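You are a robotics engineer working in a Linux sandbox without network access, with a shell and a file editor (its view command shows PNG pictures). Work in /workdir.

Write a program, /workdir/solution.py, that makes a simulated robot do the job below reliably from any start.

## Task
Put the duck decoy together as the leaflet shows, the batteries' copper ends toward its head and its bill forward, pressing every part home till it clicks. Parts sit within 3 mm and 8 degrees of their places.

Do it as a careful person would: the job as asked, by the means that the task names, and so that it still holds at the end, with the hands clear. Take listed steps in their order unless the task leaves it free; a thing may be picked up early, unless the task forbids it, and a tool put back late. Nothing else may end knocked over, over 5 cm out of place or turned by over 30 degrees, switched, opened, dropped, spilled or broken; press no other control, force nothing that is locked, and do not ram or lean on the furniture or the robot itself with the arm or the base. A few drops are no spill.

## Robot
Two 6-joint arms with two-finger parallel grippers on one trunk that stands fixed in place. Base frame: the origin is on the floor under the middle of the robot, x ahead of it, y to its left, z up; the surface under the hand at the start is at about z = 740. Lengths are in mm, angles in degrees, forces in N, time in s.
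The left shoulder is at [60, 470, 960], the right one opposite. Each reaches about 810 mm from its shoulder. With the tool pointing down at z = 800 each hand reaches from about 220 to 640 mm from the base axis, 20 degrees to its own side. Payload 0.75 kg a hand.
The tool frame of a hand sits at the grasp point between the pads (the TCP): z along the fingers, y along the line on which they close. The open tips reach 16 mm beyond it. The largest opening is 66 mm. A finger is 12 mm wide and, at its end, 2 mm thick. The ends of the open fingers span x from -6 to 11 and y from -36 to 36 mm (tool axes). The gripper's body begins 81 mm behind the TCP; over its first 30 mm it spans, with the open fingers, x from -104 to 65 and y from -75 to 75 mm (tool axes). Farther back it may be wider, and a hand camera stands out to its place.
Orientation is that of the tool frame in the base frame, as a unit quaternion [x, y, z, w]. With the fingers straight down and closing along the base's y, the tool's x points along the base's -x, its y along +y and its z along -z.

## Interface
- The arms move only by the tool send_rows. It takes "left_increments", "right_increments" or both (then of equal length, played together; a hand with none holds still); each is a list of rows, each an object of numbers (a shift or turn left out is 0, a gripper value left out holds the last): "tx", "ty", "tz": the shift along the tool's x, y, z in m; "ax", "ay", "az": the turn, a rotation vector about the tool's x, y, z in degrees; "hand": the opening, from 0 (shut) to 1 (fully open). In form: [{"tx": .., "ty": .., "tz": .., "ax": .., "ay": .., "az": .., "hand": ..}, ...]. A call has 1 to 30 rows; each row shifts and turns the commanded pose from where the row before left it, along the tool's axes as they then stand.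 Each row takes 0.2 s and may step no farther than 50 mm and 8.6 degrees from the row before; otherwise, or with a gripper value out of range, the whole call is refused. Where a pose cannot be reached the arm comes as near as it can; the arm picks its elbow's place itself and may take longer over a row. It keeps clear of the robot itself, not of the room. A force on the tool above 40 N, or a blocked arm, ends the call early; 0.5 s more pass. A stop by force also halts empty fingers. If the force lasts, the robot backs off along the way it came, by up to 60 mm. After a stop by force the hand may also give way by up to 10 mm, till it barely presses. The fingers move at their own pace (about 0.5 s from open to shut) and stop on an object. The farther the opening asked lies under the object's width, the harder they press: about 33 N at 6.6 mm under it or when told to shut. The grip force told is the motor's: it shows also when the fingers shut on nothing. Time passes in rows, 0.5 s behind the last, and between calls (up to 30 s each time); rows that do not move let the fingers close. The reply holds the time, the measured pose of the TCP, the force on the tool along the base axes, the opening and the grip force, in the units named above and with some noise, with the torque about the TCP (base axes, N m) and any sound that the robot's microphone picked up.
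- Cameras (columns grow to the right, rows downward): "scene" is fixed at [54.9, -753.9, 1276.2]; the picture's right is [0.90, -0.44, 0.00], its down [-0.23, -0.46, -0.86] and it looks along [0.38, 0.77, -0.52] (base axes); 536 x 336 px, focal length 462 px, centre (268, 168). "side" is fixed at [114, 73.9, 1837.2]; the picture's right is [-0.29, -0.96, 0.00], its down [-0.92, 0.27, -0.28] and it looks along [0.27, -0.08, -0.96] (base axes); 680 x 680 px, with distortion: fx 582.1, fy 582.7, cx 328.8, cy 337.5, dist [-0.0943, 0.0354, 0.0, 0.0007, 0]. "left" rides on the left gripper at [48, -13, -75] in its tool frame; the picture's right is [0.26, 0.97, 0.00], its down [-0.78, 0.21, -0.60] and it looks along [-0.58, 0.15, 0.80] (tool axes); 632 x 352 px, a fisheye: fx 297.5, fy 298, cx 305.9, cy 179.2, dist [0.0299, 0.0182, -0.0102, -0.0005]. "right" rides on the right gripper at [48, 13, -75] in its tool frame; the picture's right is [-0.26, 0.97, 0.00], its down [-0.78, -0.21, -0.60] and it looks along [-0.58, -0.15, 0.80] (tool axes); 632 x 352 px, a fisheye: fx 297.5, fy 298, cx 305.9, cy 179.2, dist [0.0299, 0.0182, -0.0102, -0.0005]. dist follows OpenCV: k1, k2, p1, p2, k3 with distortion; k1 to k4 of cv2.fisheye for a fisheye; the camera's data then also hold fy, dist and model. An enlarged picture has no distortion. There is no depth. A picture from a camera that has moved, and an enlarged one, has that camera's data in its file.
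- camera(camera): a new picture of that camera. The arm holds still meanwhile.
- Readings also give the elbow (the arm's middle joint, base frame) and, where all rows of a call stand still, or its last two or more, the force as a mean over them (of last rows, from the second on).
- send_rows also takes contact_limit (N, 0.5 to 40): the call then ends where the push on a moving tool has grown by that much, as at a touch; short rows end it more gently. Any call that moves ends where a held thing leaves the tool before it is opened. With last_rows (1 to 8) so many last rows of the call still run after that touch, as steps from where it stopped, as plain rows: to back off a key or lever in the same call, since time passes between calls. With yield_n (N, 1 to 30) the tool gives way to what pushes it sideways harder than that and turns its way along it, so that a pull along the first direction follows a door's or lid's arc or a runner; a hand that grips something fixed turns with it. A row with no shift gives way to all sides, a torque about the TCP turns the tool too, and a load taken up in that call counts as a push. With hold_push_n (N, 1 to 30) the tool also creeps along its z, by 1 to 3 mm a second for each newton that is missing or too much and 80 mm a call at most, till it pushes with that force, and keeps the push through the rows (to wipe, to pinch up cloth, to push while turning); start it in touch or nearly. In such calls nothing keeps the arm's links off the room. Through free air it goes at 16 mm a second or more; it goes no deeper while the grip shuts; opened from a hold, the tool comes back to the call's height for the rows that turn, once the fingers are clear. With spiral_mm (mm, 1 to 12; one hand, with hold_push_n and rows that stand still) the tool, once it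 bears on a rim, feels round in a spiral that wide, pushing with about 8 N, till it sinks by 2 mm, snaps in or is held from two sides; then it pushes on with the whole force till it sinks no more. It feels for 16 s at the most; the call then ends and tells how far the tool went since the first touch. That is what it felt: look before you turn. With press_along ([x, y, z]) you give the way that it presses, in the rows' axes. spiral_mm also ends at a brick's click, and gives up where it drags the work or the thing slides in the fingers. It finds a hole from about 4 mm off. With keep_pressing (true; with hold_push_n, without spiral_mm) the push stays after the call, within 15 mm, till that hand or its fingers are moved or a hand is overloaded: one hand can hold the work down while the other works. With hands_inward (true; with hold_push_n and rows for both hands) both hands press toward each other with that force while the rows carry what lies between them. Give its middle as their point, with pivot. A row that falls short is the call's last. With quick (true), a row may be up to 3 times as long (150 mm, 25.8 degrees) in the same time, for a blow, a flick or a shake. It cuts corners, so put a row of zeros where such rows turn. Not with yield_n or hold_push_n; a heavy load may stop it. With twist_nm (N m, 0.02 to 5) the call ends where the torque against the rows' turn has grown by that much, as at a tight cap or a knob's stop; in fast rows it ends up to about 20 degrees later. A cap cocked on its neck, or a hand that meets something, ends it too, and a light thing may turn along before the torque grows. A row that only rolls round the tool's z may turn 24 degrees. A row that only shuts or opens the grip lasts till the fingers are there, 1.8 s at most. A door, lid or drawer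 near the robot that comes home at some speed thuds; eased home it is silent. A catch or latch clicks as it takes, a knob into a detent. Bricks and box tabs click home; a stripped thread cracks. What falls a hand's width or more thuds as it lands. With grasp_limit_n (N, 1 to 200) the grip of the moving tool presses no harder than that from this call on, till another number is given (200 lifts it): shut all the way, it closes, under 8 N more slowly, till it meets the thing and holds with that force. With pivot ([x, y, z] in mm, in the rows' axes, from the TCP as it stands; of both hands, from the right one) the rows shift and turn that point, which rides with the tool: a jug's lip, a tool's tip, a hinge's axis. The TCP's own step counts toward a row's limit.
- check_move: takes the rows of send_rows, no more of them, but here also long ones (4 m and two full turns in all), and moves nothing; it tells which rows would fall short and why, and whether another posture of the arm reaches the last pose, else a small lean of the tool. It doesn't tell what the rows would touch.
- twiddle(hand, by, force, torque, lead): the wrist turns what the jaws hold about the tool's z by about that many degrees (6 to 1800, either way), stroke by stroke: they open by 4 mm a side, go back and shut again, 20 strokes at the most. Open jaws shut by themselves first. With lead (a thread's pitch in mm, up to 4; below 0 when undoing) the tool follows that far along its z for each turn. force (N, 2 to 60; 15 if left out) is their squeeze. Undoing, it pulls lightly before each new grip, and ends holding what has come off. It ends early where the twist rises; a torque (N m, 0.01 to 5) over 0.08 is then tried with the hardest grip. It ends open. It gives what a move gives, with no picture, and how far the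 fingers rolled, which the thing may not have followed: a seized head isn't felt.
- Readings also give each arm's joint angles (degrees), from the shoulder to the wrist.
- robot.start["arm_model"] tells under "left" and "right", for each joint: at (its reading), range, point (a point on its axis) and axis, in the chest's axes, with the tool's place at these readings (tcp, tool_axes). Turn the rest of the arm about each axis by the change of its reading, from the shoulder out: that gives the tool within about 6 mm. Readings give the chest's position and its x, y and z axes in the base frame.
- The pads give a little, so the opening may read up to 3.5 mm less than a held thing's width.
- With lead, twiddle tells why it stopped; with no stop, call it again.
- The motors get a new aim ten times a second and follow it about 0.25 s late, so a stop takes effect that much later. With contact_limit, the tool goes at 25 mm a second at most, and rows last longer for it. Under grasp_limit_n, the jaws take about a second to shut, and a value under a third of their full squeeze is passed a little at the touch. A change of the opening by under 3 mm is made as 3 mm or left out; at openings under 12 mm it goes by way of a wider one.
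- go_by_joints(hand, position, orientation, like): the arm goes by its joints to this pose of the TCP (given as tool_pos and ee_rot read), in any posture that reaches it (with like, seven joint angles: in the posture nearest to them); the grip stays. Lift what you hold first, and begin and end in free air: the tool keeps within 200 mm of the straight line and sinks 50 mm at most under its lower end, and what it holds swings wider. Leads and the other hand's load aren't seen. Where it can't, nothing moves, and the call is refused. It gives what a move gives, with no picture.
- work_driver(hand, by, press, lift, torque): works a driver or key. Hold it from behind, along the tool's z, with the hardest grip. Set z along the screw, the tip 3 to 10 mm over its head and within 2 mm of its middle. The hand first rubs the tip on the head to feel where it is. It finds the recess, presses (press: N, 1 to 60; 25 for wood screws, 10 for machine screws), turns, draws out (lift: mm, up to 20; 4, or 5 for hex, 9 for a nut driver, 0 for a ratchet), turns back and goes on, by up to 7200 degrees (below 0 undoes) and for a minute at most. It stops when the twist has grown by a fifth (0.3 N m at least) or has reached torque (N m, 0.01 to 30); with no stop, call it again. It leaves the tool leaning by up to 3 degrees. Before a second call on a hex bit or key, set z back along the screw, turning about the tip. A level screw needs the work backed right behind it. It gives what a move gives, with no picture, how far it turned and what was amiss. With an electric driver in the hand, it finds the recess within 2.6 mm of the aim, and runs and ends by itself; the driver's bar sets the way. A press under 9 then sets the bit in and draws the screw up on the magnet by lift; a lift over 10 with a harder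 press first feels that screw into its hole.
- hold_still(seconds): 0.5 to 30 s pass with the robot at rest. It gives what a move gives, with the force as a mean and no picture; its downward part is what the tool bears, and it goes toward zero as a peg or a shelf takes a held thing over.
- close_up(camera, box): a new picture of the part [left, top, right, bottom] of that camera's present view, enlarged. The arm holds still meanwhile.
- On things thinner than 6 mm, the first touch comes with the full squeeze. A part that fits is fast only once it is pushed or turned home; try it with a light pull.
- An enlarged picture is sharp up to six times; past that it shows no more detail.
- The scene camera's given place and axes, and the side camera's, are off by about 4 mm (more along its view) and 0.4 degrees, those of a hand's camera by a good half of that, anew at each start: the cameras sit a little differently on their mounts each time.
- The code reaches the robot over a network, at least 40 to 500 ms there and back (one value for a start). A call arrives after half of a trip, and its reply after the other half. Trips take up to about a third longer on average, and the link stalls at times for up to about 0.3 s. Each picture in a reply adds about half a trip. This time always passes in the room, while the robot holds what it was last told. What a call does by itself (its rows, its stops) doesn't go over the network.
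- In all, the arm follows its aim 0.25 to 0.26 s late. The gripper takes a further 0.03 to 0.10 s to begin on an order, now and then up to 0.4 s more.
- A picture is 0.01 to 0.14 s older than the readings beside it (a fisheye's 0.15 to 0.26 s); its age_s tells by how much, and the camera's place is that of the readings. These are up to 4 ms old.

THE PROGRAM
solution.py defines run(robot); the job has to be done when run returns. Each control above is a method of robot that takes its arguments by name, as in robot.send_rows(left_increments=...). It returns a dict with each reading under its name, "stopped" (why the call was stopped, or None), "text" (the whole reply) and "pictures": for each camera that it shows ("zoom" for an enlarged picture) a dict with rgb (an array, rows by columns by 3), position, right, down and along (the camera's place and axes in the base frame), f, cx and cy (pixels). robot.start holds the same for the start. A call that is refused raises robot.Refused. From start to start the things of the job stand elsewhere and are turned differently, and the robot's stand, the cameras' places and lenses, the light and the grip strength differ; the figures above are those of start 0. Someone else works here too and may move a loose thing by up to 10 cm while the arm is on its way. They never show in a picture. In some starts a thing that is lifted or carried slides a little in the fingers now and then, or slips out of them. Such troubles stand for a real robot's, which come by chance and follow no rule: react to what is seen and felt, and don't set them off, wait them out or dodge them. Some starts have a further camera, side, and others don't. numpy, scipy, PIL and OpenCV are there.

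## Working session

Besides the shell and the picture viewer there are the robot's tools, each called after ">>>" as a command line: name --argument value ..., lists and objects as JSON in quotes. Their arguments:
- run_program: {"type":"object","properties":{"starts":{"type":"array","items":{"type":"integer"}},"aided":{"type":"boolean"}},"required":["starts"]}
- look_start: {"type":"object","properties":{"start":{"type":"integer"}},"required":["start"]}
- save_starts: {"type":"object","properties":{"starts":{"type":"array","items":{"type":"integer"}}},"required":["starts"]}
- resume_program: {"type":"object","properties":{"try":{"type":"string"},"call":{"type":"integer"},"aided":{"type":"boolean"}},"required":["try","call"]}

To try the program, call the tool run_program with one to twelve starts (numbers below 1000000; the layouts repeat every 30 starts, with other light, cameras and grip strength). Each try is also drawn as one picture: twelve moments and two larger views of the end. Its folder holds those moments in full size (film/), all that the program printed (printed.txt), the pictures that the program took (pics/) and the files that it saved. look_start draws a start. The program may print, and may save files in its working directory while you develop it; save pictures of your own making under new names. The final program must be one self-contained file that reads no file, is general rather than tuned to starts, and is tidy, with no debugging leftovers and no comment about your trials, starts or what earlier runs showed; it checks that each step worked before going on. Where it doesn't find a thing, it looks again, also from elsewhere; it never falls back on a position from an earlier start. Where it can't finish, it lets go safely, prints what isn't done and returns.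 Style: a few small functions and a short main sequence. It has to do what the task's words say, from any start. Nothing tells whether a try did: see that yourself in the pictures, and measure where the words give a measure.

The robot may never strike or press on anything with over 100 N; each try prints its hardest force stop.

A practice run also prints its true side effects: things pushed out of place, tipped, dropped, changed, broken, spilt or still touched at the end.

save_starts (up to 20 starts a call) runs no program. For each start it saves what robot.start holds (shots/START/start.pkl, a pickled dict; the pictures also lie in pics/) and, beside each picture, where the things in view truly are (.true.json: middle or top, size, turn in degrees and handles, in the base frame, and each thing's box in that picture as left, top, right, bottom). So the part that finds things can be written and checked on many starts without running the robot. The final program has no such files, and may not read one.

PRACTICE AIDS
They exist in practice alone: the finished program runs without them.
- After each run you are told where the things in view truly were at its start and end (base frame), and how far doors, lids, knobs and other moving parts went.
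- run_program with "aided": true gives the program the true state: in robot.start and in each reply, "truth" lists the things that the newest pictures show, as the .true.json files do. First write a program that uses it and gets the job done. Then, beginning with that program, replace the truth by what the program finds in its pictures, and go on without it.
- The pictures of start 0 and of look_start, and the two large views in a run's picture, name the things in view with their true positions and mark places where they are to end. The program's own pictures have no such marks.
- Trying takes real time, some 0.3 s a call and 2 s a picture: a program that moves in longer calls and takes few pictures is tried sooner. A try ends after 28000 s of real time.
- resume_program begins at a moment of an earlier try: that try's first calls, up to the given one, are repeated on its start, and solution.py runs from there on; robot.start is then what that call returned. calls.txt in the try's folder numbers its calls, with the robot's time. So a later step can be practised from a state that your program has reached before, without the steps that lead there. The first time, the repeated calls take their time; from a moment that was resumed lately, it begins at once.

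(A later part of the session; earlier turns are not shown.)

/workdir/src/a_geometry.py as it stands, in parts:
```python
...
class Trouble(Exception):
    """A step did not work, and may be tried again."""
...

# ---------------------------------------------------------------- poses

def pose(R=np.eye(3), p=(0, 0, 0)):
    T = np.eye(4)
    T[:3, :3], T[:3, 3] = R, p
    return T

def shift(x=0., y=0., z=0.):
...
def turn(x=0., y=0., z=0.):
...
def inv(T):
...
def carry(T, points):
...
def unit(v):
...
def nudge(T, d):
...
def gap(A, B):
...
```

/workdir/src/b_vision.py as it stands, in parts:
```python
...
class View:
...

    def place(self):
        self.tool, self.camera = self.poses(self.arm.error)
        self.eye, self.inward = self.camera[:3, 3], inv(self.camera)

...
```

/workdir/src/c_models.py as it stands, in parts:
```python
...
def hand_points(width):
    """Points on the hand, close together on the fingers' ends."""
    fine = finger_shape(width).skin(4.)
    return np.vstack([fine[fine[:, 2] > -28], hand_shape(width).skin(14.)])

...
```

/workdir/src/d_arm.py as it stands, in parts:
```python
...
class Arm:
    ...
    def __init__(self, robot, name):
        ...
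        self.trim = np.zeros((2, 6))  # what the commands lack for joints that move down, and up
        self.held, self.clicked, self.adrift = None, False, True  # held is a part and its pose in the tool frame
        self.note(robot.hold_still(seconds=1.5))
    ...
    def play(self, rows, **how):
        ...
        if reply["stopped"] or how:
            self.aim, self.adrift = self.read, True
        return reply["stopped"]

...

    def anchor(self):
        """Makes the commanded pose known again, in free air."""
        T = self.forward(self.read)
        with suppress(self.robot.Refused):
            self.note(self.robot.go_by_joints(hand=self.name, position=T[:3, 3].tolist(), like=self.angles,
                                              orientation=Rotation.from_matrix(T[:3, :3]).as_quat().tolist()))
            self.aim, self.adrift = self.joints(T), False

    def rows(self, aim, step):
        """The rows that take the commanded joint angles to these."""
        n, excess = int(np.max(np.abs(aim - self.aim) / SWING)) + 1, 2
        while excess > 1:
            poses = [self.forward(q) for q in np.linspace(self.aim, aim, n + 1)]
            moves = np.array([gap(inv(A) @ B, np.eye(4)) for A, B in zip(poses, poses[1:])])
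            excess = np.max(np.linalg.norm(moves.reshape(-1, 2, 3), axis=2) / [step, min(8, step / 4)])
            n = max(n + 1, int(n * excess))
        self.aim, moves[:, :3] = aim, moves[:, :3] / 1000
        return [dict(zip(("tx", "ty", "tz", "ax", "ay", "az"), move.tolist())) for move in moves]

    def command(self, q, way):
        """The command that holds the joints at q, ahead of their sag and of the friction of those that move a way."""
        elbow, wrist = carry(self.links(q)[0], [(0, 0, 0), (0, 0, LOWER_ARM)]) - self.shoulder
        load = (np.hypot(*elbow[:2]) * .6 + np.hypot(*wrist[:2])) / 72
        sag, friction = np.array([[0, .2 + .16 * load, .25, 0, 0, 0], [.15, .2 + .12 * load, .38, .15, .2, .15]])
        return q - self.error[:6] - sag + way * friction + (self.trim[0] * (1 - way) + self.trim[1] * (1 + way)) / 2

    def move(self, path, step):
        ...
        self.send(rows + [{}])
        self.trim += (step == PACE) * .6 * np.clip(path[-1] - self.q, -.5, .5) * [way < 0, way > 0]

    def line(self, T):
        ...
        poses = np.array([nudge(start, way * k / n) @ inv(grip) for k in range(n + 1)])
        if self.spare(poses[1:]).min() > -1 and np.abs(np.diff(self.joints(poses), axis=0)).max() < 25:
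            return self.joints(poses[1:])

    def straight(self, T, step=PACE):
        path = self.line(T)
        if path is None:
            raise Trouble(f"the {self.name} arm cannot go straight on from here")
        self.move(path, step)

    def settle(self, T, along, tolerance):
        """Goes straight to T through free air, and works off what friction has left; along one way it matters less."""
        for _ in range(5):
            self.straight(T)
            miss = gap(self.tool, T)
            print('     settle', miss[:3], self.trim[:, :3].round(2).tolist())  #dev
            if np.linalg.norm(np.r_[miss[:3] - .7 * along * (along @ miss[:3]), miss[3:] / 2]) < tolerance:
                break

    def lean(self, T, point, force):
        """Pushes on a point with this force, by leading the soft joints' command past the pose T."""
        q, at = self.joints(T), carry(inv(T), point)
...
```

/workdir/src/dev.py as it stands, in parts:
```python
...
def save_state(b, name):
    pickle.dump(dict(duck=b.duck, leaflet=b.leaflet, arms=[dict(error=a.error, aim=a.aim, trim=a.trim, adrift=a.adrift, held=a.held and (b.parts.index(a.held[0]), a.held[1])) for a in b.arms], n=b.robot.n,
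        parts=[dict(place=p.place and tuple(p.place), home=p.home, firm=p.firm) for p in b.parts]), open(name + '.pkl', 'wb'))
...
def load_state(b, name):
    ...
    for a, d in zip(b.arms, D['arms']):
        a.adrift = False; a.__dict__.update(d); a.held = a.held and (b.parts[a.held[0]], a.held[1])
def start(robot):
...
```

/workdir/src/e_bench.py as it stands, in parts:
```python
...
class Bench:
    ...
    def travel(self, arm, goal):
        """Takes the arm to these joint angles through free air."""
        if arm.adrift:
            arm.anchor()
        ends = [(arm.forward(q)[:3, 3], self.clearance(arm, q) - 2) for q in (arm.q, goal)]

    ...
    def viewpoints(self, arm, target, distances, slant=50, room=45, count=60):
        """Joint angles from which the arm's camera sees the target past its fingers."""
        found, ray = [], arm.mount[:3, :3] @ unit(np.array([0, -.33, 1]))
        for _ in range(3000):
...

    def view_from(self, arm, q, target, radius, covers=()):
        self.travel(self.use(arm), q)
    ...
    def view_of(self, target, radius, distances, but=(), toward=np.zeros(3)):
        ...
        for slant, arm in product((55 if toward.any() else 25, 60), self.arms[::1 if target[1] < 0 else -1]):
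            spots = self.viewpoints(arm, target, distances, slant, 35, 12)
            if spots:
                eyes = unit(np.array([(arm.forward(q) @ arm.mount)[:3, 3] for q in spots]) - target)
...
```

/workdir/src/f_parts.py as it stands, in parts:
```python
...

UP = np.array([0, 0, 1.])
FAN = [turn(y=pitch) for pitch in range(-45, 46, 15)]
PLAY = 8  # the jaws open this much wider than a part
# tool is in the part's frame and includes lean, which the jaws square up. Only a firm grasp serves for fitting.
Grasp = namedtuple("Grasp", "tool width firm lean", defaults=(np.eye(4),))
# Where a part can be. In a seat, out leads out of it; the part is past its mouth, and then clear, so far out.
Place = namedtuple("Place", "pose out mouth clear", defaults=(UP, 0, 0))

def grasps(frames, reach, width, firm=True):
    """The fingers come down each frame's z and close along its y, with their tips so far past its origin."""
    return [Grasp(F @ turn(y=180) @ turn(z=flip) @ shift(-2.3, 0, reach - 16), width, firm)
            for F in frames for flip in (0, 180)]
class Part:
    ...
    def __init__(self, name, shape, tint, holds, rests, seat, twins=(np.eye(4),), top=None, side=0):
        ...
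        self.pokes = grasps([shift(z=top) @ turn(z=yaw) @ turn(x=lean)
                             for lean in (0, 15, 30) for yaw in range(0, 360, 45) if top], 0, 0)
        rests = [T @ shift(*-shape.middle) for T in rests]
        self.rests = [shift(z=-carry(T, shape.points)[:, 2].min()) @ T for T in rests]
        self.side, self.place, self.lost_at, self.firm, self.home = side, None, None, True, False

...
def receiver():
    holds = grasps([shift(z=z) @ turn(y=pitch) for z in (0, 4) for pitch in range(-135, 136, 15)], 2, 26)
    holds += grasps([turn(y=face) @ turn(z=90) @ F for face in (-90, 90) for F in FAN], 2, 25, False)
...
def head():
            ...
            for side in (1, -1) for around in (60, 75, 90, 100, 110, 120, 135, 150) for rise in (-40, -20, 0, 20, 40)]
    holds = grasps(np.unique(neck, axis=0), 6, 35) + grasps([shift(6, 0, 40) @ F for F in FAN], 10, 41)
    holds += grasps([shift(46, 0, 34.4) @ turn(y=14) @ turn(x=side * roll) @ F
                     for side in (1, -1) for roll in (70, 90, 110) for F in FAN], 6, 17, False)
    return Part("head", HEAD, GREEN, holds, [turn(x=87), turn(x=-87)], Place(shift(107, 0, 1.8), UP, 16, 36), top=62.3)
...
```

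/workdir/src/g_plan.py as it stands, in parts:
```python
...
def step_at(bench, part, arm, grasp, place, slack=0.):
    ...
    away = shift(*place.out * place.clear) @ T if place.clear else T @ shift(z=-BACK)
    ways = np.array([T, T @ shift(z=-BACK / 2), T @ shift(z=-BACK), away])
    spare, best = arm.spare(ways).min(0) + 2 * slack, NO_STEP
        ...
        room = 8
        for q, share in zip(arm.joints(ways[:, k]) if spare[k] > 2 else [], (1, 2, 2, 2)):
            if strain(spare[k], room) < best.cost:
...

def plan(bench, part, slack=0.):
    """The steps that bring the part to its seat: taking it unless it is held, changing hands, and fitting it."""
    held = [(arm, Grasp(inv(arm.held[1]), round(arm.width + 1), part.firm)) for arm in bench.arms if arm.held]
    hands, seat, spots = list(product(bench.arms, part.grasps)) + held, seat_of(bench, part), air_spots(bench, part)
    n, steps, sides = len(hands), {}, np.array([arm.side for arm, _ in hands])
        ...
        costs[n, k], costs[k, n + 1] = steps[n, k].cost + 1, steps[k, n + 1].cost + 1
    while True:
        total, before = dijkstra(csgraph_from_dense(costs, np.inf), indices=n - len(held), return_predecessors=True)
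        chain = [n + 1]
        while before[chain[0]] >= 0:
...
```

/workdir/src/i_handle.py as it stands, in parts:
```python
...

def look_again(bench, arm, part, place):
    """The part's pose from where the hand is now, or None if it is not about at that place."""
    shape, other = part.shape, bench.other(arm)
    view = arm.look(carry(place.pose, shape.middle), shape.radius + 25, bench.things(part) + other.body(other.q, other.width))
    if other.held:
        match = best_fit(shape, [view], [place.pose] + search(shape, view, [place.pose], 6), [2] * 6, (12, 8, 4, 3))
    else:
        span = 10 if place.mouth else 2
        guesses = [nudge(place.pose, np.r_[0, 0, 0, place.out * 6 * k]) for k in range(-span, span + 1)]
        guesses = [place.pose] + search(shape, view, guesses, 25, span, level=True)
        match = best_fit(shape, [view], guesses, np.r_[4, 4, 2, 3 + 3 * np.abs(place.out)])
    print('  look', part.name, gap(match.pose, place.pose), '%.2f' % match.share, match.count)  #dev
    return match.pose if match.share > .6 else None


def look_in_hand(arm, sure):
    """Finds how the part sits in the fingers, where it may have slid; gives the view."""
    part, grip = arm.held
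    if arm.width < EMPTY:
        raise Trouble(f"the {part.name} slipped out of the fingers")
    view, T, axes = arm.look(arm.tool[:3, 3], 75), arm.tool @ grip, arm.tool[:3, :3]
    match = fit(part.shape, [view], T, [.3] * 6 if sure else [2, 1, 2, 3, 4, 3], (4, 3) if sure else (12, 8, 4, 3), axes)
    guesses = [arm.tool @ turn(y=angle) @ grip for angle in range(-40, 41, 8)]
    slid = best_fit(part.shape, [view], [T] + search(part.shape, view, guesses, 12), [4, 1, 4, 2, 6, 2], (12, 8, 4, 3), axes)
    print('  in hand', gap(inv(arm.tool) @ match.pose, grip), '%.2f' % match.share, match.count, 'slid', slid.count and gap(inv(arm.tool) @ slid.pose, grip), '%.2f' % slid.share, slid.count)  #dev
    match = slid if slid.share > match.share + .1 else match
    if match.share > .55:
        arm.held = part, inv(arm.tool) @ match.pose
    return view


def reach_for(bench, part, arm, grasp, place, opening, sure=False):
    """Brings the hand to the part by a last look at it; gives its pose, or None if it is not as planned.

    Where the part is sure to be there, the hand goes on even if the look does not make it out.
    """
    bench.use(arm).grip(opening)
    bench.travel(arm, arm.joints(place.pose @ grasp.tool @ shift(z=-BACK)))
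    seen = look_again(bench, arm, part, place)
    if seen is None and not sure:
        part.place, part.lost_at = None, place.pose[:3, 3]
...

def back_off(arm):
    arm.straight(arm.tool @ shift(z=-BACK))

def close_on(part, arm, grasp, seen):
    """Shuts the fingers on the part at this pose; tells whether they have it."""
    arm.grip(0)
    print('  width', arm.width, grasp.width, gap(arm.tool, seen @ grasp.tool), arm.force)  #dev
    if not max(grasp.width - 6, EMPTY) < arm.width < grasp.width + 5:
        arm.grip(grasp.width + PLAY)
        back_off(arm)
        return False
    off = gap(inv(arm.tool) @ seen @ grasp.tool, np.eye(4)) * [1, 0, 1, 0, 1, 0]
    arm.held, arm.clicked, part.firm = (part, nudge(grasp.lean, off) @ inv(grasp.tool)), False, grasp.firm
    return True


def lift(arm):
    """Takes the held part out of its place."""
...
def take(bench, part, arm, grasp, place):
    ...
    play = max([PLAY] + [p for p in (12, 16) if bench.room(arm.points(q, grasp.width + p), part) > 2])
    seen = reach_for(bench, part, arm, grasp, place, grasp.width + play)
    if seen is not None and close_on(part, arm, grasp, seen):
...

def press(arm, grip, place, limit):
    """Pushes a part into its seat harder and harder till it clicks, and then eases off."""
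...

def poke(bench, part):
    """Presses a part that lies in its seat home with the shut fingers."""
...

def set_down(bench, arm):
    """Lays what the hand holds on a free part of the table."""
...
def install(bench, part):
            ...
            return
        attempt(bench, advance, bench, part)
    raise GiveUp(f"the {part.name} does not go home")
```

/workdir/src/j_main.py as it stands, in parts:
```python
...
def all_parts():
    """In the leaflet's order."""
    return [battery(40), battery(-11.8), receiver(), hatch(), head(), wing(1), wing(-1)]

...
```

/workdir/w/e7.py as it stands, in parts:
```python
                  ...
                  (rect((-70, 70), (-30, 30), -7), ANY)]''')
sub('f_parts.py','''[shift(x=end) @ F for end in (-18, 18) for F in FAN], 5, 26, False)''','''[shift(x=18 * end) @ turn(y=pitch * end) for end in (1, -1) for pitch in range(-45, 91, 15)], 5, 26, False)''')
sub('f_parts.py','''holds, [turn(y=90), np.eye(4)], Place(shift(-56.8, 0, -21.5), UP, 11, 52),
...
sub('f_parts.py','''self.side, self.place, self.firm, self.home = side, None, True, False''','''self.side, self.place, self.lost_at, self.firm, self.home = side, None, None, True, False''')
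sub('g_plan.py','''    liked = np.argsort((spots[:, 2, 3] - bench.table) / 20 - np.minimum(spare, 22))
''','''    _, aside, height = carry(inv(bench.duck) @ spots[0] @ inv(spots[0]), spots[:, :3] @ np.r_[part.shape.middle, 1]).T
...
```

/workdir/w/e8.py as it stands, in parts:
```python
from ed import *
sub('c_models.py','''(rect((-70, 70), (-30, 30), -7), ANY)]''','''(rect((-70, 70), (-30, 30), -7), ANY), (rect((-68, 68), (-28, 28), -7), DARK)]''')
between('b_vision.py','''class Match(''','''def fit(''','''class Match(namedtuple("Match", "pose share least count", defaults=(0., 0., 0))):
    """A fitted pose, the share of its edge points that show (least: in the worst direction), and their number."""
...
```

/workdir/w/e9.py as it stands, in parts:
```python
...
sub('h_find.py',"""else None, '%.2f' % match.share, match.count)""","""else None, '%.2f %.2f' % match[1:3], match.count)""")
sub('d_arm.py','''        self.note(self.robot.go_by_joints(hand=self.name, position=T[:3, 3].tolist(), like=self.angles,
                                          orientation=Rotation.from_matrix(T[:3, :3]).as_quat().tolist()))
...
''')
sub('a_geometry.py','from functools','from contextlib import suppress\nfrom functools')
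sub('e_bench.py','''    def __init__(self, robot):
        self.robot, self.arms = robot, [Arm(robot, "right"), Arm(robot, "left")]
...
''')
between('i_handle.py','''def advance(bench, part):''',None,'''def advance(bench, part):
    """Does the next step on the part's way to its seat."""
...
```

```bash
cd /workdir/w; cp -r ../src ../old/src_028; cat > e1.py <<'E'
from ed import *
# ---- arm
sub('d_arm.py',"self.held, self.clicked, self.adrift = None, False, True  # held","self.held, self.clicked = None, False  # held")
sub('d_arm.py',"""            self.aim, self.adrift = self.read, True
""","""            self.aim = self.read
""")
between('d_arm.py',"    def anchor(self):","    def command(self",'''    def anchor(self):
        """Sets the robot's commanded pose, which stops and pressing have shifted, to the one reckoned here."""
        T = self.forward(self.aim)
        if self.spare(self.forward(self.aim + self.error[:6])) > 0:
            with suppress(self.robot.Refused):
                self.note(self.robot.go_by_joints(hand=self.name, position=T[:3, 3].tolist(), like=self.angles,
                                                  orientation=Rotation.from_matrix(T[:3, :3]).as_quat().tolist()))

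    def rows(self, aim, step):
        """The rows that take the commanded joint angles to these. They are rounded as the robot would round them."""
        n, excess = int(np.max(np.abs(aim - self.aim) / SWING)) + 1, 2
        while excess > 1:
            poses = [self.forward(q) for q in np.linspace(self.aim, aim, n + 1)]
            excess = np.max(np.array([apart(A, B) for A, B in zip(poses, poses[1:])]) / [step, min(8, step / 4)])
            n = max(n + 1, int(n * excess))
        rows, at = [], poses[0]
        for T in poses[1:]:
            move = gap(inv(at) @ T, np.eye(4))
            move = np.r_[move[:3].round(1), move[3:].round(2)]
            rows.append(dict(zip(("tx", "ty", "tz", "ax", "ay", "az"), np.r_[move[:3] / 1000, move[3:]].tolist())))
            at = at @ nudge(np.eye(4), move)
        self.aim = self.joints(at)
        return rows

''')
sub('d_arm.py',"""        self.trim += (step == PACE) * .6 * np.clip(path[-1] - self.q, -.5, .5) * [way < 0, way > 0]
""","""        if step == PACE:
            self.trim = np.clip(self.trim + .6 * np.clip(path[-1] - self.q, -.4, .4) * [way < 0, way > 0], -.6, .6)
""")
sub('d_arm.py',"""        if self.spare(poses[1:]).min() > -1 and np.abs(np.diff(self.joints(poses), axis=0)).max() < 25:
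            return self.joints(poses[1:])

    def straight(self, T, step=PACE):
        path = self.line(T)
        if path is None:
            raise Trouble(f"the {self.name} arm cannot go straight on from here")
        self.move(path, step)
""","""        if self.spare(poses[1:]).min() < -4 or np.abs(np.diff(self.joints(poses), axis=0)).max() > 25:
            raise Trouble(f"the {self.name} arm cannot go straight on from here")
        return np.clip(self.joints(poses[1:]), LOWEST - 1 + self.error[:6], HIGHEST + 1 + self.error[:6])

    def straight(self, T, step=PACE):
        self.move(self.line(T), step)
""")
sub('d_arm.py',"""        for _ in range(5):
            self.straight(T)
""","""        for count in range(5):
            self.straight(T)
""")
sub('d_arm.py',"""miss[3:] / 2]) < tolerance:
                break
""","""miss[3:] / 2]) < tolerance:
                return
            if count and np.linalg.norm(miss[:3]) > 8:
                raise Trouble(f"something is in the {self.name} hand's way")
""")
# ---- models
sub('c_models.py','''    fine = finger_shape(width).skin(4.)
    return np.vstack([fine[fine[:, 2] > -28], hand_shape(width).skin(14.)])''','''    fine, fingers = finger_shape(width).skin(4.), finger_shape(width).skin(7.)
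    return np.vstack([fine[fine[:, 2] > -28], fingers[fingers[:, 2] <= -28], hand_shape(width).skin(14.)])''')
# ---- vision
sub('b_vision.py','''    def place(self):
        self.tool, self.camera = self.poses(self.arm.error)
''','''    def place(self, correction=np.eye(4)):
        self.tool, self.camera = correction @ self.poses(self.arm.error)
''')
open('/workdir/src/b_vision.py','a').write('''

def better(match, other):
    """The other match if it is clearly better."""
    return other if other.share > .6 and other.score > match.score + max(10, .08 * match.count) else match


def widen(shape, views, T, match):
    """The match found near T; if that is poor, one that is turned and shifted well away from T may replace it."""
    if match.share > .8:
        return match
    scatter, middle = np.random.default_rng(0).normal(0, [4, 4, 4, 15, 15, 15], (120, 6)), shift(*shape.middle)
    guesses = search(shape, views[0], [nudge(T @ middle, d) @ inv(middle) for d in scatter], 20, 8)
    other = best_fit(shape, views, guesses, [5, 5, 5, 10, 10, 10], (16, 12, 8, 4, 3))
    print('   wide', other.count and gap(other.pose, T), '%.2f' % other.share, other.count, better(match, other) is other)  #dev
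    return better(match, other) if other.share > .7 else match
''')
# ---- bench
sub('e_bench.py',"""        if arm.adrift:
            arm.anchor()
""","""        arm.anchor()
""")
between('e_bench.py',"        found, ray = [], arm.mount","    def view_from(",'''        found, ray, other = [], arm.mount[:3, :3] @ unit(np.array([0, -.33, 1])), self.other(arm)
        busy = other.body(other.q, other.width) if other.held else []
        for _ in range(3000):
            lean = turn(z=self.random.uniform(-180, 180)) @ turn(y=180 - slant * self.random.uniform() ** .5)
            camera = shift(*target) @ lean @ turn(z=self.random.uniform(-180, 180))
            camera = camera @ shift(z=-self.random.uniform(*distances))
            tool = camera @ turn(*np.degrees(np.cross(ray, [0, 0, 1]))) @ shift(*-arm.mount[:3, 3])
            if (arm.spare(tool) > 5
                    and self.room(arm.points(arm.joints(tool), WIDEST), limit=room, besides=busy + other.load()) >= room
                    and not any(shape.hides(T, camera[:3, 3], [target + 20 * UP])[0] for shape, T in self.things()[:2])
                    and not any(shape.hides(T, camera[:3, 3], [target])[0] for shape, T in busy)):
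                found.append(arm.joints(tool))
            if len(found) == count:
                break
        return found

''')
sub('e_bench.py',"            spots = self.viewpoints(arm, target, distances, slant, 35, 12)\n","            spots = not arm.held and self.viewpoints(arm, target, distances, slant, 35, 12)\n")
# ---- parts
sub('f_parts.py','''UP = np.array([0, 0, 1.])
''','')
sub('a_geometry.py','''# ---------------------------------------------------------------- poses

''','''# ---------------------------------------------------------------- poses

UP = np.array([0, 0, 1.])


''')
between('f_parts.py',"# tool is in the part's frame","# Where a part can be",'''# tool is in the part's frame and includes lean, which the jaws square up. Only a firm grasp serves for fitting.
Grasp = namedtuple("Grasp", "tool width firm risk lean", defaults=(0, np.eye(4)))
''')
sub('f_parts.py',"def grasps(frames, reach, width, firm=True):","def grasps(frames, reach, width, firm=True, risk=0):")
sub('f_parts.py',"reach - 16), width, firm)","reach - 16), width, firm, risk)")
sub('f_parts.py',"for lean in (0, 15, 30) for","for lean in (0, 15, 30, 45) for")
sub('f_parts.py',"self.side, self.place, self.lost_at, self.firm, self.home = side, None, None, True, False","self.side, self.place, self.lost_at, self.firm, self.misses, self.home = side, None, None, True, 0, False")
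sub('f_parts.py',"for F in FAN], 6, 17, False)","for F in FAN], 6, 15, False, 10)")
sub('f_parts.py',"for F in FAN], 10, 41)","for F in FAN], 10, 41, True, 2)")
sub('f_parts.py',"for z in (0, 4) for pitch in range(-135, 136, 15)], 2, 26)","for z in (1, 5) for pitch in range(-135, 136, 15)], 2, 26)")
sub('j_main.py',"battery(40), battery(-11.8)","battery(40.2), battery(-11.5)")
# ---- plan
sub('g_plan.py',"    ways = np.array([T, T @ shift(z=-BACK / 2), T @ shift(z=-BACK), away])","    ways = np.array([T @ shift(z=-back) for back in np.linspace(0, BACK, 5)] + [away])")
sub('g_plan.py',"(1, 2, 2, 2)):","(1, 1, 2, 2, 2, 2)):")
sub('g_plan.py','''def plan(bench, part, slack=0.):
    """The steps that bring the part to its seat: taking it unless it is held, changing hands, and fitting it."""
    held = [(arm, Grasp(inv(arm.held[1]), round(arm.width + 1), part.firm)) for arm in bench.arms if arm.held]
''','''def hold_of(arm):
    return Grasp(inv(arm.held[1]), round(arm.width + 1), arm.held[0].firm)


def plan(bench, part, slack=0.):
    """The steps that bring the part to its seat: taking it unless it is held, changing hands, and fitting it.

    The more has gone wrong with the part, the more the grasps are varied.
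    """
    held = [(arm, hold_of(arm)) for arm in bench.arms if arm.held]
''')
sub('g_plan.py','''    while True:
        total, before = dijkstra(csgraph_from_dense(costs, np.inf), indices=n - len(held), return_predecessors=True)
''','''    risks = np.r_[[grasp.risk for _, grasp in hands] + bench.random.uniform(0, 3 * part.misses, n), 0, 0]
    while True:
        graph = csgraph_from_dense(costs + risks, np.inf)
        total, before = dijkstra(graph, indices=n - len(held), return_predecessors=True)
''')
# ---- handling
between('i_handle.py',"def look_again(","def back_off(",'''def look_again(bench, arm, part, place):
    """The part's pose from where the hand is now, or None if it is not about at that place."""
    shape, other = part.shape, bench.other(arm)
    view = arm.look(carry(place.pose, shape.middle), shape.radius + 25, bench.things(part) + other.body(other.q, other.width))
    if other.held:
        match = best_fit(shape, [view], [place.pose] + search(shape, view, [place.pose], 6), [2] * 6, (12, 8, 4, 3))
    else:
        span = 10 if place.mouth else 2
        guesses = [nudge(place.pose, np.r_[0, 0, 0, place.out * 6 * k]) for k in range(-span, span + 1)]
        guesses = [place.pose] + search(shape, view, guesses, 25, span, level=True)
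        match = best_fit(shape, [view], guesses, np.r_[4, 4, 2, 3 + 3 * np.abs(place.out)])
    match = widen(shape, [view], place.pose, match)
    print('  look', part.name, gap(match.pose, place.pose), '%.2f' % match.share, match.count)  #dev
    return match.pose if match.share > .6 else None


def look_in_hand(arm, sure=False):
    """Finds how the part sits in the fingers, where it may have slid; gives the view."""
    part, grip = arm.held
    if arm.width < EMPTY:
        raise Trouble(f"the {part.name} slipped out of the fingers")
    view, T, axes = arm.look(arm.tool[:3, 3], 75), arm.tool @ grip, arm.tool[:3, :3]
    match = fit(part.shape, [view], T, [.3] * 6 if sure else [2, 1, 2, 3, 4, 3], (4, 3) if sure else (12, 8, 4, 3), axes)
    guesses = [arm.tool @ turn(y=angle) @ grip for angle in range(-40, 41, 8)]
    slid = best_fit(part.shape, [view], [T] + search(part.shape, view, guesses, 12), [4, 1, 4, 2, 6, 2], (12, 8, 4, 3), axes)
    print('  in hand', gap(inv(arm.tool) @ match.pose, grip), '%.2f' % match.share, match.count, 'slid', slid.count and gap(inv(arm.tool) @ slid.pose, grip), '%.2f' % slid.share, slid.count)  #dev
    match = widen(part.shape, [view], T, better(match, slid))
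    if match.share > .55:
        arm.held = part, inv(arm.tool) @ match.pose
    return view


def reach_for(bench, part, arm, grasp, place, opening):
    """Brings the hand to the part by a last look at it, and gives the part's pose.

    Where the part is sure to be, in a hand or in its seat, the hand goes on even if the look does not make it out.
    """
    giver = bench.other(arm)
    bench.use(arm).grip(opening)
    bench.travel(arm, arm.joints(place.pose @ grasp.tool @ shift(z=-BACK)))
    seen = look_again(bench, arm, part, place)
    if seen is None and not giver.held and opening:
        part.place, part.lost_at = None, place.pose[:3, 3]
        raise Trouble(f"the {part.name} is no longer where it was")
    seen = place.pose if seen is None else seen
    part.place, T = part.place and place._replace(pose=seen), seen @ grasp.tool
    if np.any(apart(seen @ shift(*part.shape.middle), place.pose @ shift(*part.shape.middle)) > [8, 12]) or arm.spare(T) < 0:
        giver.held = giver.held and (part, inv(giver.tool) @ seen)
        raise Trouble(f"the {part.name} is not as it was seen before")
    arm.settle(T @ shift(z=-18), T[:3, 2], 1.5)
    arm.straight(T, 9)
    print('  at grasp', gap(arm.tool, T), arm.force)  #dev
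    return seen


''')
between('i_handle.py',"def close_on(","def lift(",'''def close_on(part, arm, grasp, seen):
    """Shuts the fingers on the part at this pose."""
    arm.grip(0)
    print('  width', arm.width, grasp.width, gap(arm.tool, seen @ grasp.tool), arm.force)  #dev
    if not max(grasp.width - 6, EMPTY) < arm.width < grasp.width + 5:
        arm.grip(grasp.width + PLAY)
        back_off(arm)
        raise Trouble(f"the fingers missed the {part.name}")
    off = gap(inv(arm.tool) @ seen @ grasp.tool, np.eye(4)) * [1, 0, 1, 0, 1, 0]
    arm.held, arm.clicked, part.firm = (part, nudge(grasp.lean, off) @ inv(grasp.tool)), False, grasp.firm


''')
between('i_handle.py',"    seen = reach_for(bench, part, arm, grasp, place, grasp.width + play)","def press(",'''    close_on(part, arm, grasp, reach_for(bench, part, arm, grasp, place, grasp.width + play))
    lift(arm)
    look_in_hand(arm)


def hand_over(bench, part, arm, grasp, place):
    """Takes the part out of the other hand."""
    giver = bench.use(bench.other(arm))
    bench.travel(giver, giver.joints(place.pose @ inv(giver.held[1])))
    look_in_hand(giver)
    place = Place(giver.tool @ giver.held[1])
    if between_hands(hold_of(giver), grasp) < 1 or arm.spare(place.pose @ grasp.tool @ shift(z=-BACK)) < 0:
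        raise Trouble(f"the {part.name} has slid in the fingers")
    close_on(part, arm, grasp, reach_for(bench, part, arm, grasp, place, grasp.width + PLAY))
    let_go(giver)
    look_in_hand(arm)


def take_aim(bench, arm, place):
    """Finds how the held part stands over its seat, in views from both hands that show the duck with it."""
    part, views = arm.held[0], [look_in_hand(arm, True)]
    T, target = arm.tool @ arm.held[1], place.pose[:3, 3] + place.out * place.clear / 2
    views[:0] = filter(None, [bench.view_of(target, 85, (170, 250), toward=np.array([0, arm.side, 0]))])
    bench.use(arm)
    for view in list(views):
        hand = arm.body(arm.q, arm.width) * (view.arm is not arm)
        view.covers = bench.things()[2:] + hand + arm.load()
        duck = fit(DUCK, [view], bench.duck, [1.5, 1.5, 1, .2, .2, .3], (10, 5, 3))
        print('  duck', gap(duck.pose, bench.duck), '%.2f' % duck.share, duck.count)  #dev
        view.covers = bench.things() + hand
        view.place(bench.duck @ inv(duck.pose))
        if duck.share < .6 or duck.count < 40:
            views.remove(view)
        elif view.arm is arm:
            T = view.tool @ arm.held[1]
    if views and views[0].arm is not arm:
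        guesses = [T] + search(part.shape, views[0], [T], 8)
        match = widen(part.shape, views, T, best_fit(part.shape, views, guesses, [2, 2, 2, 3, 3, 3], (12, 8, 4, 3)))
        print('  second', gap(match.pose, T), len(views), '%.2f' % match.share, match.count)  #dev
        T = match.pose if match.share > .6 else T
    arm.held = part, inv(arm.tool) @ T


''')
between('i_handle.py',"def poke(","def set_down(",'''def poking(bench, part):
    """The best step for pressing the part home with the shut fingers."""
    return min((step_at(bench, part, *hand, part.place) for hand in product(bench.arms, part.pokes)), key=COST, default=NO_STEP)


def poke(bench, part, arm, grasp, place):
    """Presses a part that lies in its seat home with the shut fingers."""
    print(' poke', arm.name, (place.pose @ grasp.tool)[:3, 2])  #dev
    arm.clicked = False
    seen = reach_for(bench, part, arm, grasp, place, 0)
    if not arm.clicked:
        press(arm, inv(arm.tool) @ seen, place._replace(pose=seen), 50)
    part.home = arm.clicked
    back_off(arm)


def insert(bench, part, arm, grasp, place):
    """Puts the held part into its seat and presses it home."""
    def tool(height):
        return shift(*place.out * height) @ place.pose @ inv(arm.held[1])

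    def within(height):
        way = (arm.tool @ arm.held[1] - place.pose)[:3, 3]
        return arm.clicked or way @ place.out < height and np.linalg.norm(np.cross(way, place.out)) < 6

    bench.travel(bench.use(arm), arm.joints(tool(place.clear)))
    take_aim(bench, arm, place)
    if arm.spare(tool(0)) < 0 or bench.room(arm.points(arm.joints(tool(0)), arm.width)) < -1.5:
        raise Trouble(f"the {part.name} has slid in the fingers")
    arm.settle(tool(place.mouth + 4), place.out, 1.)
    print('  above', gap(arm.tool, tool(place.mouth + 4)), 'F', arm.force)  #dev
    part.place, inside = place, place.mouth - 3.5
    for depth in np.linspace(place.mouth - 6, 0, place.mouth // 6 + 1):
        arm.straight(tool(depth), 5)
        print('  in %.0f' % depth, gap(arm.tool, tool(depth)), 'F', arm.force, arm.width, arm.clicked)  #dev
        if arm.clicked or not within(inside):
            break
    for _ in range(2):
        if within(place.mouth + 3) and not within(inside) and part.shape is not BATTERY:  # a battery would tip
            arm.feel(-place.out, 8)
            print('  felt', gap(arm.tool, tool(0)), 'F', arm.force, arm.width, arm.clicked)  #dev
    if within(inside) and not arm.clicked:
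        press(arm, arm.held[1], place, 20 if poking(bench, part).arm else 44)
    if not within(min(inside, 9)):
        raise Trouble(f"the {part.name} caught on its way in")
    leave(bench, part, arm)


def leave(bench, part, arm):
    """Lets go of a part in its seat; if it has not clicked yet, presses it from above."""
    part.place, part.home = part.place._replace(pose=arm.tool @ arm.held[1]), arm.clicked
    let_go(arm)
    part.home = arm.clicked
    step = NO_STEP if part.home else poking(bench, part)
    if step.arm:
        poke(bench, part, *step[1:])
    if not part.home:
        raise Trouble(f"the {part.name} has not clicked")


''')
sub('i_handle.py',"""        attempt(bench, advance, bench, part)
""","""        part.misses += not attempt(bench, advance, bench, part)
""")
E
python3 e1.py; cd ../src; grep -n adrift *.py; sed -i 's/, adrift=a.adrift//; s/a.adrift = False; //' dev.py; ./build.sh x5.py; cd ../w; export OMP_NUM_THREADS=1 OPENBLAS_NUM_THREADS=1; time python3 lay.py 0 2 8 9 11 12 17 28
```

```text
dev.py:45:    pickle.dump(dict(duck=b.duck, leaflet=b.leaflet, arms=[dict(error=a.error, aim=a.aim, trim=a.trim, adrift=a.adrift, held=a.held and (b.parts.index(a.held[0]), a.held[1])) for a in b.arms], n=b.robot.n,
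dev.py:53:        a.adrift = False; a.__dict__.update(d); a.held = a.held and (b.parts[a.held[0]], a.held[1])
0 batt 10 R26/0 1s           batt 10 R26/0 1s           rece 24 L25R26/8400 8s     hatc 2 L47/0 1s            head 18 R35L41/1930 2s     wing 2 L15/0 1s            wing 29 R15L4R15/356 2s    
2 batt 20 R50L26/272 3s      batt 8 L26/0 3s            rece 35 L26R25L26/6480 7s  hatc 2 L12/0 1s            head 27 R15L35/193 1s      wing 2 L15/0 1s            wing 29 R15L4R15/11926 5s  
8 batt 22 R26/0 2s           batt 7 R26/0 1s            rece 21 L25R26/4320 5s     hatc 2 L47/0 1s            head 19 L35/0 1s           wing 2 L15/0 1s            wing 29 R15L4R15/356 2s    
9 batt 20 R50L26/204 2s      batt 21 R50L26/68 1s       rece 34 L26R14L26/240 1s   hatc 2 L47/0 1s            head 19 L35/0 1s           wing 2 L15/0 1s            wing 29 R15L4R15/11926 5s  
11 batt 21 R26L26/272 2s      batt 20 R50L26/408 3s      rece 45 L26R25L26/12960 12shatc 2 L47/0 1s            head 10 L35/0 1s           wing 2 L15/0 1s            wing 29 R15L4R15/13528 6s  
12 batt 25 R50L26/204 2s      batt 13 L26/0 2s           rece 41 L26R25L26/3120 4s  hatc 2 L47/0 1s            head 18 R35L41/1158 1s     wing 2 L15/0 1s            wing 29 R15L4R15/3204 2s   
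17 batt 7 R26/0 1s            batt 7 R26/0 1s            rece 42 L25R26/2160 2s     hatc 2 L47/0 1s            head 24 R35L35/5211 4s     wing 2 L15/0 2s            wing 29 R15L4R15/356 2s    
28 batt 20 R50L26/612 3s      batt 53 L26R26L26/136 1s   rece 34 L26R14L26/240 1s   hatc 2 L47/0 1s            head 11 L35/0 1s           wing 2 L15/0 1s            wing 29 L15R4L15/13350 5s  
real	2m8.619s
user	2m7.597s
sys	0m0.224s
```

>>> run_program --starts '[10,12,28,2,8,5,9,15]'

```text
start 10: the program ran to its end; ended at 1119 s after 493 calls; force stops 0; side effects: none; picture: runs/029_start10/film.png
truly, at the start (base frame, mm): decoy battery middle [689.0, -205.0, 753.0], turned -32.0 degrees; decoy battery middle [432.0, -179.0, 753.0], turned -60.0 degrees; remote receiver middle [454.0, 217.0, 747.0], turned 111.0 degrees; battery hatch middle [480.0, 395.0, 752.0], turned -34.0 degrees; duck head middle [440.0, -69.0, 759.0], turned 89.0 degrees; decoy wing middle [316.0, 340.0, 759.0], turned 0.0 degrees; decoy wing middle [316.0, -150.0, 759.0], turned -180.0 degrees; duck decoy leaflet middle [695.0, 85.0, 873.0], turned -82.0 degrees
truly, at the end (base frame, mm): decoy battery middle [411.0, 95.0, 849.0], turned 0.0 degrees; decoy battery middle [463.0, 95.0, 849.0], turned 0.0 degrees; remote receiver middle [366.0, 95.0, 844.0], turned 0.0 degrees; battery hatch middle [423.0, 95.0, 873.0], turned 0.0 degrees; duck head middle [553.0, 96.0, 893.0], turned 1.0 degrees; decoy wing middle [460.0, 277.0, 824.0], turned 0.0 degrees; decoy wing middle [460.0, -87.0, 824.0], turned 0.0 degrees; brown fuse middle [323.0, -515.0, 762.0], turned 0.0 degrees; yellow fuse middle [363.0, -515.0, 762.0], turned 0.0 degrees; green fuse middle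 [403.0, -515.0, 762.0], turned 0.0 degrees; orange fuse middle [443.0, -515.0, 762.0], turned 0.0 degrees; scrap tray middle [423.0, 733.0, 755.0], turned -90.0 degrees; red fuse middle [483.0, -515.0, 762.0], turned 0.0 degrees; white fuse middle [523.0, -515.0, 762.0], turned 0.0 degrees; fuse block lid middle [550.0, -720.0, 767.0], turned -90.0 degrees
[]

start 12: the program ran to its end; ended at 1097 s after 474 calls; force stops 0; side effects: none; picture: runs/029_start12/film.png
truly, at the start (base frame, mm): decoy battery middle [554.0, -208.0, 753.0], turned -10.0 degrees; decoy battery middle [381.0, 23.0, 753.0], turned 99.0 degrees; remote receiver middle [391.0, 135.0, 747.0], turned -61.0 degrees; battery hatch middle [604.0, 374.0, 752.0], turned 150.0 degrees; duck head middle [657.0, -252.0, 759.0], turned 25.0 degrees; decoy wing middle [416.0, 340.0, 759.0], turned 0.0 degrees; decoy wing middle [416.0, -150.0, 759.0], turned -180.0 degrees
truly, at the end (base frame, mm): decoy battery middle [563.0, 95.0, 849.0], turned 0.0 degrees; decoy battery middle [511.0, 95.0, 849.0], turned 1.0 degrees; remote receiver middle [466.0, 95.0, 844.0], turned -180.0 degrees; battery hatch middle [523.0, 95.0, 873.0], turned 0.0 degrees; duck head middle [654.0, 95.0, 892.0], turned -1.0 degrees; decoy wing middle [560.0, 277.0, 824.0], turned 0.0 degrees; decoy wing middle [560.0, -87.0, 824.0], turned 0.0 degrees; brown fuse middle [423.0, -515.0, 762.0], turned 0.0 degrees; yellow fuse middle [463.0, -515.0, 762.0], turned 0.0 degrees; green fuse middle [503.0, -515.0, 762.0], turned 0.0 degrees; orange fuse middle [543.0, -515.0, 762.0], turned 0.0 degrees; scrap tray middle [523.0, 733.0, 755.0], turned -90.0 degrees
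[]

start 28: the program ran to its end; ended at 1353 s after 548 calls; force stops 1, the hardest at 41 N; side effects: none; picture: runs/029_start28/film.png
truly, at the start (base frame, mm): decoy battery middle [477.0, -49.0, 753.0], turned 89.0 degrees; decoy battery middle [621.0, 10.0, 753.0], turned 132.0 degrees; remote receiver middle [565.0, 272.0, 747.0], turned 76.0 degrees; battery hatch middle [459.0, 574.0, 752.0], turned 35.0 degrees; duck head middle [439.0, 39.0, 759.0], turned 177.0 degrees; decoy wing middle [316.0, 440.0, 759.0], turned 0.0 degrees; decoy wing middle [316.0, -50.0, 759.0], turned 180.0 degrees; duck decoy leaflet middle [710.0, 293.0, 873.0], turned -89.0 degrees; yellow fuse middle [363.0, -415.0, 762.0], turned 0.0 degrees; brown fuse middle [323.0, -415.0, 762.0], turned 0.0 degrees; green fuse middle [403.0, -415.0, 762.0], turned 0.0 degrees; orange fuse middle [443.0, -415.0, 762.0], turned 0.0 degrees
truly, at the end (base frame, mm): decoy battery middle [411.0, 195.0, 849.0], turned 0.0 degrees; remote receiver middle [366.0, 195.0, 844.0], turned 0.0 degrees; battery hatch middle [423.0, 195.0, 873.0], turned 180.0 degrees; duck head middle [555.0, 195.0, 891.0], turned 0.0 degrees; decoy wing middle [460.0, 377.0, 824.0], turned 0.0 degrees; decoy wing middle [460.0, 13.0, 824.0], turned 0.0 degrees; brown fuse middle [323.0, -415.0, 762.0], turned 0.0 degrees; yellow fuse middle [363.0, -415.0, 762.0], turned 0.0 degrees; green fuse middle [403.0, -415.0, 762.0], turned 0.0 degrees; orange fuse middle [443.0, -415.0, 762.0], turned 0.0 degrees; fuse block lid middle [550.0, -620.0, 767.0], turned -90.0 degrees; scrap tray middle [423.0, 833.0, 755.0], turned -90.0 degrees; red fuse middle [483.0, -415.0, 762.0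], turned 0.0 degrees
[]

start 2: the program ran to its end; ended at 1235 s after 561 calls; force stops 2, the hardest at 49 N; side effects: none; picture: runs/029_start2/film.png
truly, at the start (base frame, mm): decoy battery middle [396.0, -138.0, 753.0], turned 115.0 degrees; decoy battery middle [279.0, 31.0, 753.0], turned -111.0 degrees; remote receiver middle [398.0, 250.0, 747.0], turned 11.0 degrees; battery hatch middle [643.0, 450.0, 752.0], turned 13.0 degrees; duck head middle [566.0, -150.0, 765.0], turned -95.0 degrees; decoy wing middle [316.0, 340.0, 759.0], turned 0.0 degrees; decoy wing middle [316.0, -150.0, 759.0], turned 180.0 degrees
truly, at the end (base frame, mm): decoy battery middle [463.0, 95.0, 849.0], turned 0.0 degrees; decoy battery middle [411.0, 95.0, 849.0], turned 0.0 degrees; remote receiver middle [366.0, 95.0, 844.0], turned 1.0 degrees; battery hatch middle [423.0, 95.0, 873.0], turned 0.0 degrees; duck head middle [554.0, 96.0, 892.0], turned 0.0 degrees; decoy wing middle [460.0, 277.0, 824.0], turned 0.0 degrees; decoy wing middle [460.0, -87.0, 824.0], turned 0.0 degrees; brown fuse middle [323.0, -515.0, 762.0], turned 0.0 degrees; yellow fuse middle [363.0, -515.0, 762.0], turned 0.0 degrees; green fuse middle [403.0, -515.0, 762.0], turned 0.0 degrees; orange fuse middle [443.0, -515.0, 762.0], turned 0.0 degrees; scrap tray middle [423.0, 733.0, 755.0], turned -90.0 degrees; red fuse middle [483.0, -515.0, 762.0], turned 0.0 degrees; white fuse middle [523.0, -515.0, 762.0], turned 0.0 degrees; fuse block lid middle [550.0, -720.0, 767.0], turned -90.0 degrees; blue fuse middle [563.0, -515.0, 762.0], turned 0.0 degrees
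[]

start 8: the program ran to its end; ended at 994 s after 459 calls; force stops 0; side effects: none; picture: runs/029_start8/film.png
truly, at the start (base frame, mm): decoy battery middle [321.0, -146.0, 753.0], turned -23.0 degrees; decoy battery middle [434.0, -357.0, 753.0], turned -53.0 degrees; remote receiver middle [481.0, 183.0, 747.0], turned 179.0 degrees; battery hatch middle [521.0, 309.0, 752.0], turned -11.0 degrees; duck head middle [533.0, 74.0, 759.0], turned -156.0 degrees; decoy wing middle [316.0, 190.0, 759.0], turned 0.0 degrees; decoy wing middle [316.0, -300.0, 759.0], turned 180.0 degrees; duck decoy leaflet middle [727.0, -55.0, 873.0], turned -90.0 degrees
truly, at the end (base frame, mm): decoy battery middle [411.0, -55.0, 849.0], turned 0.0 degrees; decoy battery middle [463.0, -55.0, 849.0], turned 0.0 degrees; remote receiver middle [366.0, -55.0, 844.0], turned 179.0 degrees; battery hatch middle [423.0, -55.0, 873.0], turned 180.0 degrees; duck head middle [554.0, -54.0, 892.0], turned 1.0 degrees; decoy wing middle [460.0, 127.0, 824.0], turned 0.0 degrees; decoy wing middle [460.0, -237.0, 824.0], turned 0.0 degrees; brown fuse middle [323.0, -665.0, 762.0], turned 0.0 degrees; yellow fuse middle [363.0, -665.0, 762.0], turned 0.0 degrees; green fuse middle [403.0, -665.0, 762.0], turned 0.0 degrees; orange fuse middle [443.0, -665.0, 762.0], turned 0.0 degrees; scrap tray middle [423.0, 583.0, 755.0], turned -90.0 degrees; red fuse middle [483.0, -665.0, 762.0], turned 0.0 degrees; white fuse middle [523.0, -665.0, 762.0], turned 0.0 degrees; blue fuse middle [563.0, -665.0, 762.0], turned 0.0 degrees
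[]

start 5: the program ran to its end; ended at 875 s after 405 calls; force stops 0; side effects: none; picture: runs/029_start5/film.png
truly, at the start (base frame, mm): decoy battery middle [366.0, -272.0, 753.0], turned 149.0 degrees; decoy battery middle [543.0, -347.0, 757.0], turned 135.0 degrees; remote receiver middle [440.0, 57.0, 747.0], turned 54.0 degrees; battery hatch middle [517.0, 312.0, 752.0], turned 8.0 degrees; duck head middle [383.0, -407.0, 759.0], turned 102.0 degrees; decoy wing middle [266.0, 190.0, 759.0], turned 0.0 degrees; decoy wing middle [266.0, -300.0, 759.0], turned 180.0 degrees; green fuse middle [353.0, -665.0, 762.0], turned 0.0 degrees; orange fuse middle [393.0, -665.0, 762.0], turned 0.0 degrees; yellow fuse middle [313.0, -665.0, 762.0], turned 0.0 degrees; red fuse middle [433.0, -665.0, 762.0], turned 0.0 degrees; brown fuse middle [273.0, -665.0, 762.0], turned 0.0 degrees; white fuse middle [473.0, -665.0, 762.0], turned 0.0 degrees; duck decoy leaflet middle [671.0, -19.0, 873.0], turned -90.0 degrees
truly, at the end (base frame, mm): decoy battery middle [413.0, -55.0, 849.0], turned 0.0 degrees; decoy battery middle [361.0, -55.0, 849.0], turned -1.0 degrees; remote receiver middle [316.0, -55.0, 844.0], turned 180.0 degrees; battery hatch middle [373.0, -55.0, 873.0], turned 0.0 degrees; duck head middle [503.0, -55.0, 893.0], turned 0.0 degrees; decoy wing middle [410.0, 127.0, 824.0], turned 0.0 degrees; decoy wing middle [410.0, -237.0, 824.0], turned 0.0 degrees; brown fuse middle [273.0, -665.0, 762.0], turned 0.0 degrees; yellow fuse middle [313.0, -665.0, 762.0], turned 0.0 degrees; green fuse middle [353.0, -665.0, 762.0], turned 0.0 degrees; orange fuse middle [393.0, -665.0, 762.0], turned 0.0 degrees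; scrap tray middle [373.0, 583.0, 755.0], turned -90.0 degrees; red fuse middle [433.0, -665.0, 762.0], turned 0.0 degrees; white fuse middle [473.0, -665.0, 762.0], turned 0.0 degrees; blue fuse middle [513.0, -665.0, 762.0], turned 0.0 degrees
[]

start 9: the program ran to its end; ended at 1185 s after 500 calls; force stops 2, the hardest at 48 N; side effects: none; picture: runs/029_start9/film.png
truly, at the start (base frame, mm): decoy battery middle [466.0, -182.0, 753.0], turned -156.0 degrees; decoy battery middle [676.0, -298.0, 753.0], turned -57.0 degrees; remote receiver middle [647.0, 351.0, 747.0], turned 177.0 degrees; battery hatch middle [510.0, 268.0, 752.0], turned 4.0 degrees; duck head middle [456.0, -46.0, 759.0], turned -36.0 degrees; decoy wing middle [316.0, 340.0, 759.0], turned 0.0 degrees; decoy wing middle [316.0, -150.0, 759.0], turned -180.0 degrees
truly, at the end (base frame, mm): decoy battery middle [463.0, 95.0, 849.0], turned 1.0 degrees; decoy battery middle [411.0, 95.0, 849.0], turned -1.0 degrees; remote receiver middle [365.0, -27.0, 747.0], turned 149.0 degrees; battery hatch middle [510.0, 268.0, 752.0], turned 4.0 degrees; duck head middle [456.0, -46.0, 759.0], turned -37.0 degrees; decoy wing middle [316.0, 340.0, 759.0], turned 0.0 degrees; decoy wing middle [316.0, -150.0, 759.0], turned -180.0 degrees; brown fuse middle [323.0, -515.0, 762.0], turned 0.0 degrees; yellow fuse middle [363.0, -515.0, 762.0], turned 0.0 degrees; green fuse middle [403.0, -515.0, 762.0], turned 0.0 degrees; orange fuse middle [443.0, -515.0, 762.0], turned 0.0 degrees; scrap tray middle [423.0, 733.0, 755.0], turned -90.0 degrees; red fuse middle [483.0, -515.0, 762.0], turned 0.0 degrees; white fuse middle [523.0, -515.0, 762.0],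 turned 0.0 degrees; fuse block lid middle [550.0, -720.0, 767.0], turned -90.0 degrees
['receiver', 'hatch', 'head', 'wing', 'wing']

start 15: the program ran to its end; ended at 1138 s after 457 calls; force stops 0; side effects: none; picture: runs/029_start15/film.png
truly, at the start (base frame, mm): decoy battery middle [445.0, -464.0, 753.0], turned 82.0 degrees; decoy battery middle [690.0, -505.0, 753.0], turned -39.0 degrees; remote receiver middle [534.0, 255.0, 747.0], turned 95.0 degrees; battery hatch middle [455.0, 143.0, 752.0], turned 10.0 degrees; duck head middle [428.0, -318.0, 759.0], turned 72.0 degrees; decoy wing middle [316.0, 90.0, 759.0], turned 0.0 degrees; decoy wing middle [316.0, -400.0, 759.0], turned 180.0 degrees; duck decoy leaflet middle [678.0, -108.0, 873.0], turned -82.0 degrees
truly, at the end (base frame, mm): decoy battery middle [411.0, -155.0, 849.0], turned 1.0 degrees; decoy battery middle [463.0, -155.0, 849.0], turned 0.0 degrees; remote receiver middle [366.0, -155.0, 844.0], turned 179.0 degrees; battery hatch middle [423.0, -155.0, 873.0], turned 0.0 degrees; duck head middle [554.0, -155.0, 892.0], turned 0.0 degrees; decoy wing middle [460.0, 27.0, 824.0], turned 0.0 degrees; decoy wing middle [460.0, -337.0, 824.0], turned 0.0 degrees; brown fuse middle [323.0, -765.0, 762.0], turned 0.0 degrees; yellow fuse middle [363.0, -765.0, 762.0], turned 0.0 degrees; green fuse middle [403.0, -765.0, 762.0], turned 0.0 degrees; orange fuse middle [443.0, -765.0, 762.0], turned 0.0 degrees; scrap tray middle [423.0, 483.0, 755.0], turned -90.0 degrees; red fuse middle [483.0, -765.0, 762.0], turned 0.0 degrees; white fuse middle [523.0, -765.0, 762.0], turned 0.0 degrees
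[]
```

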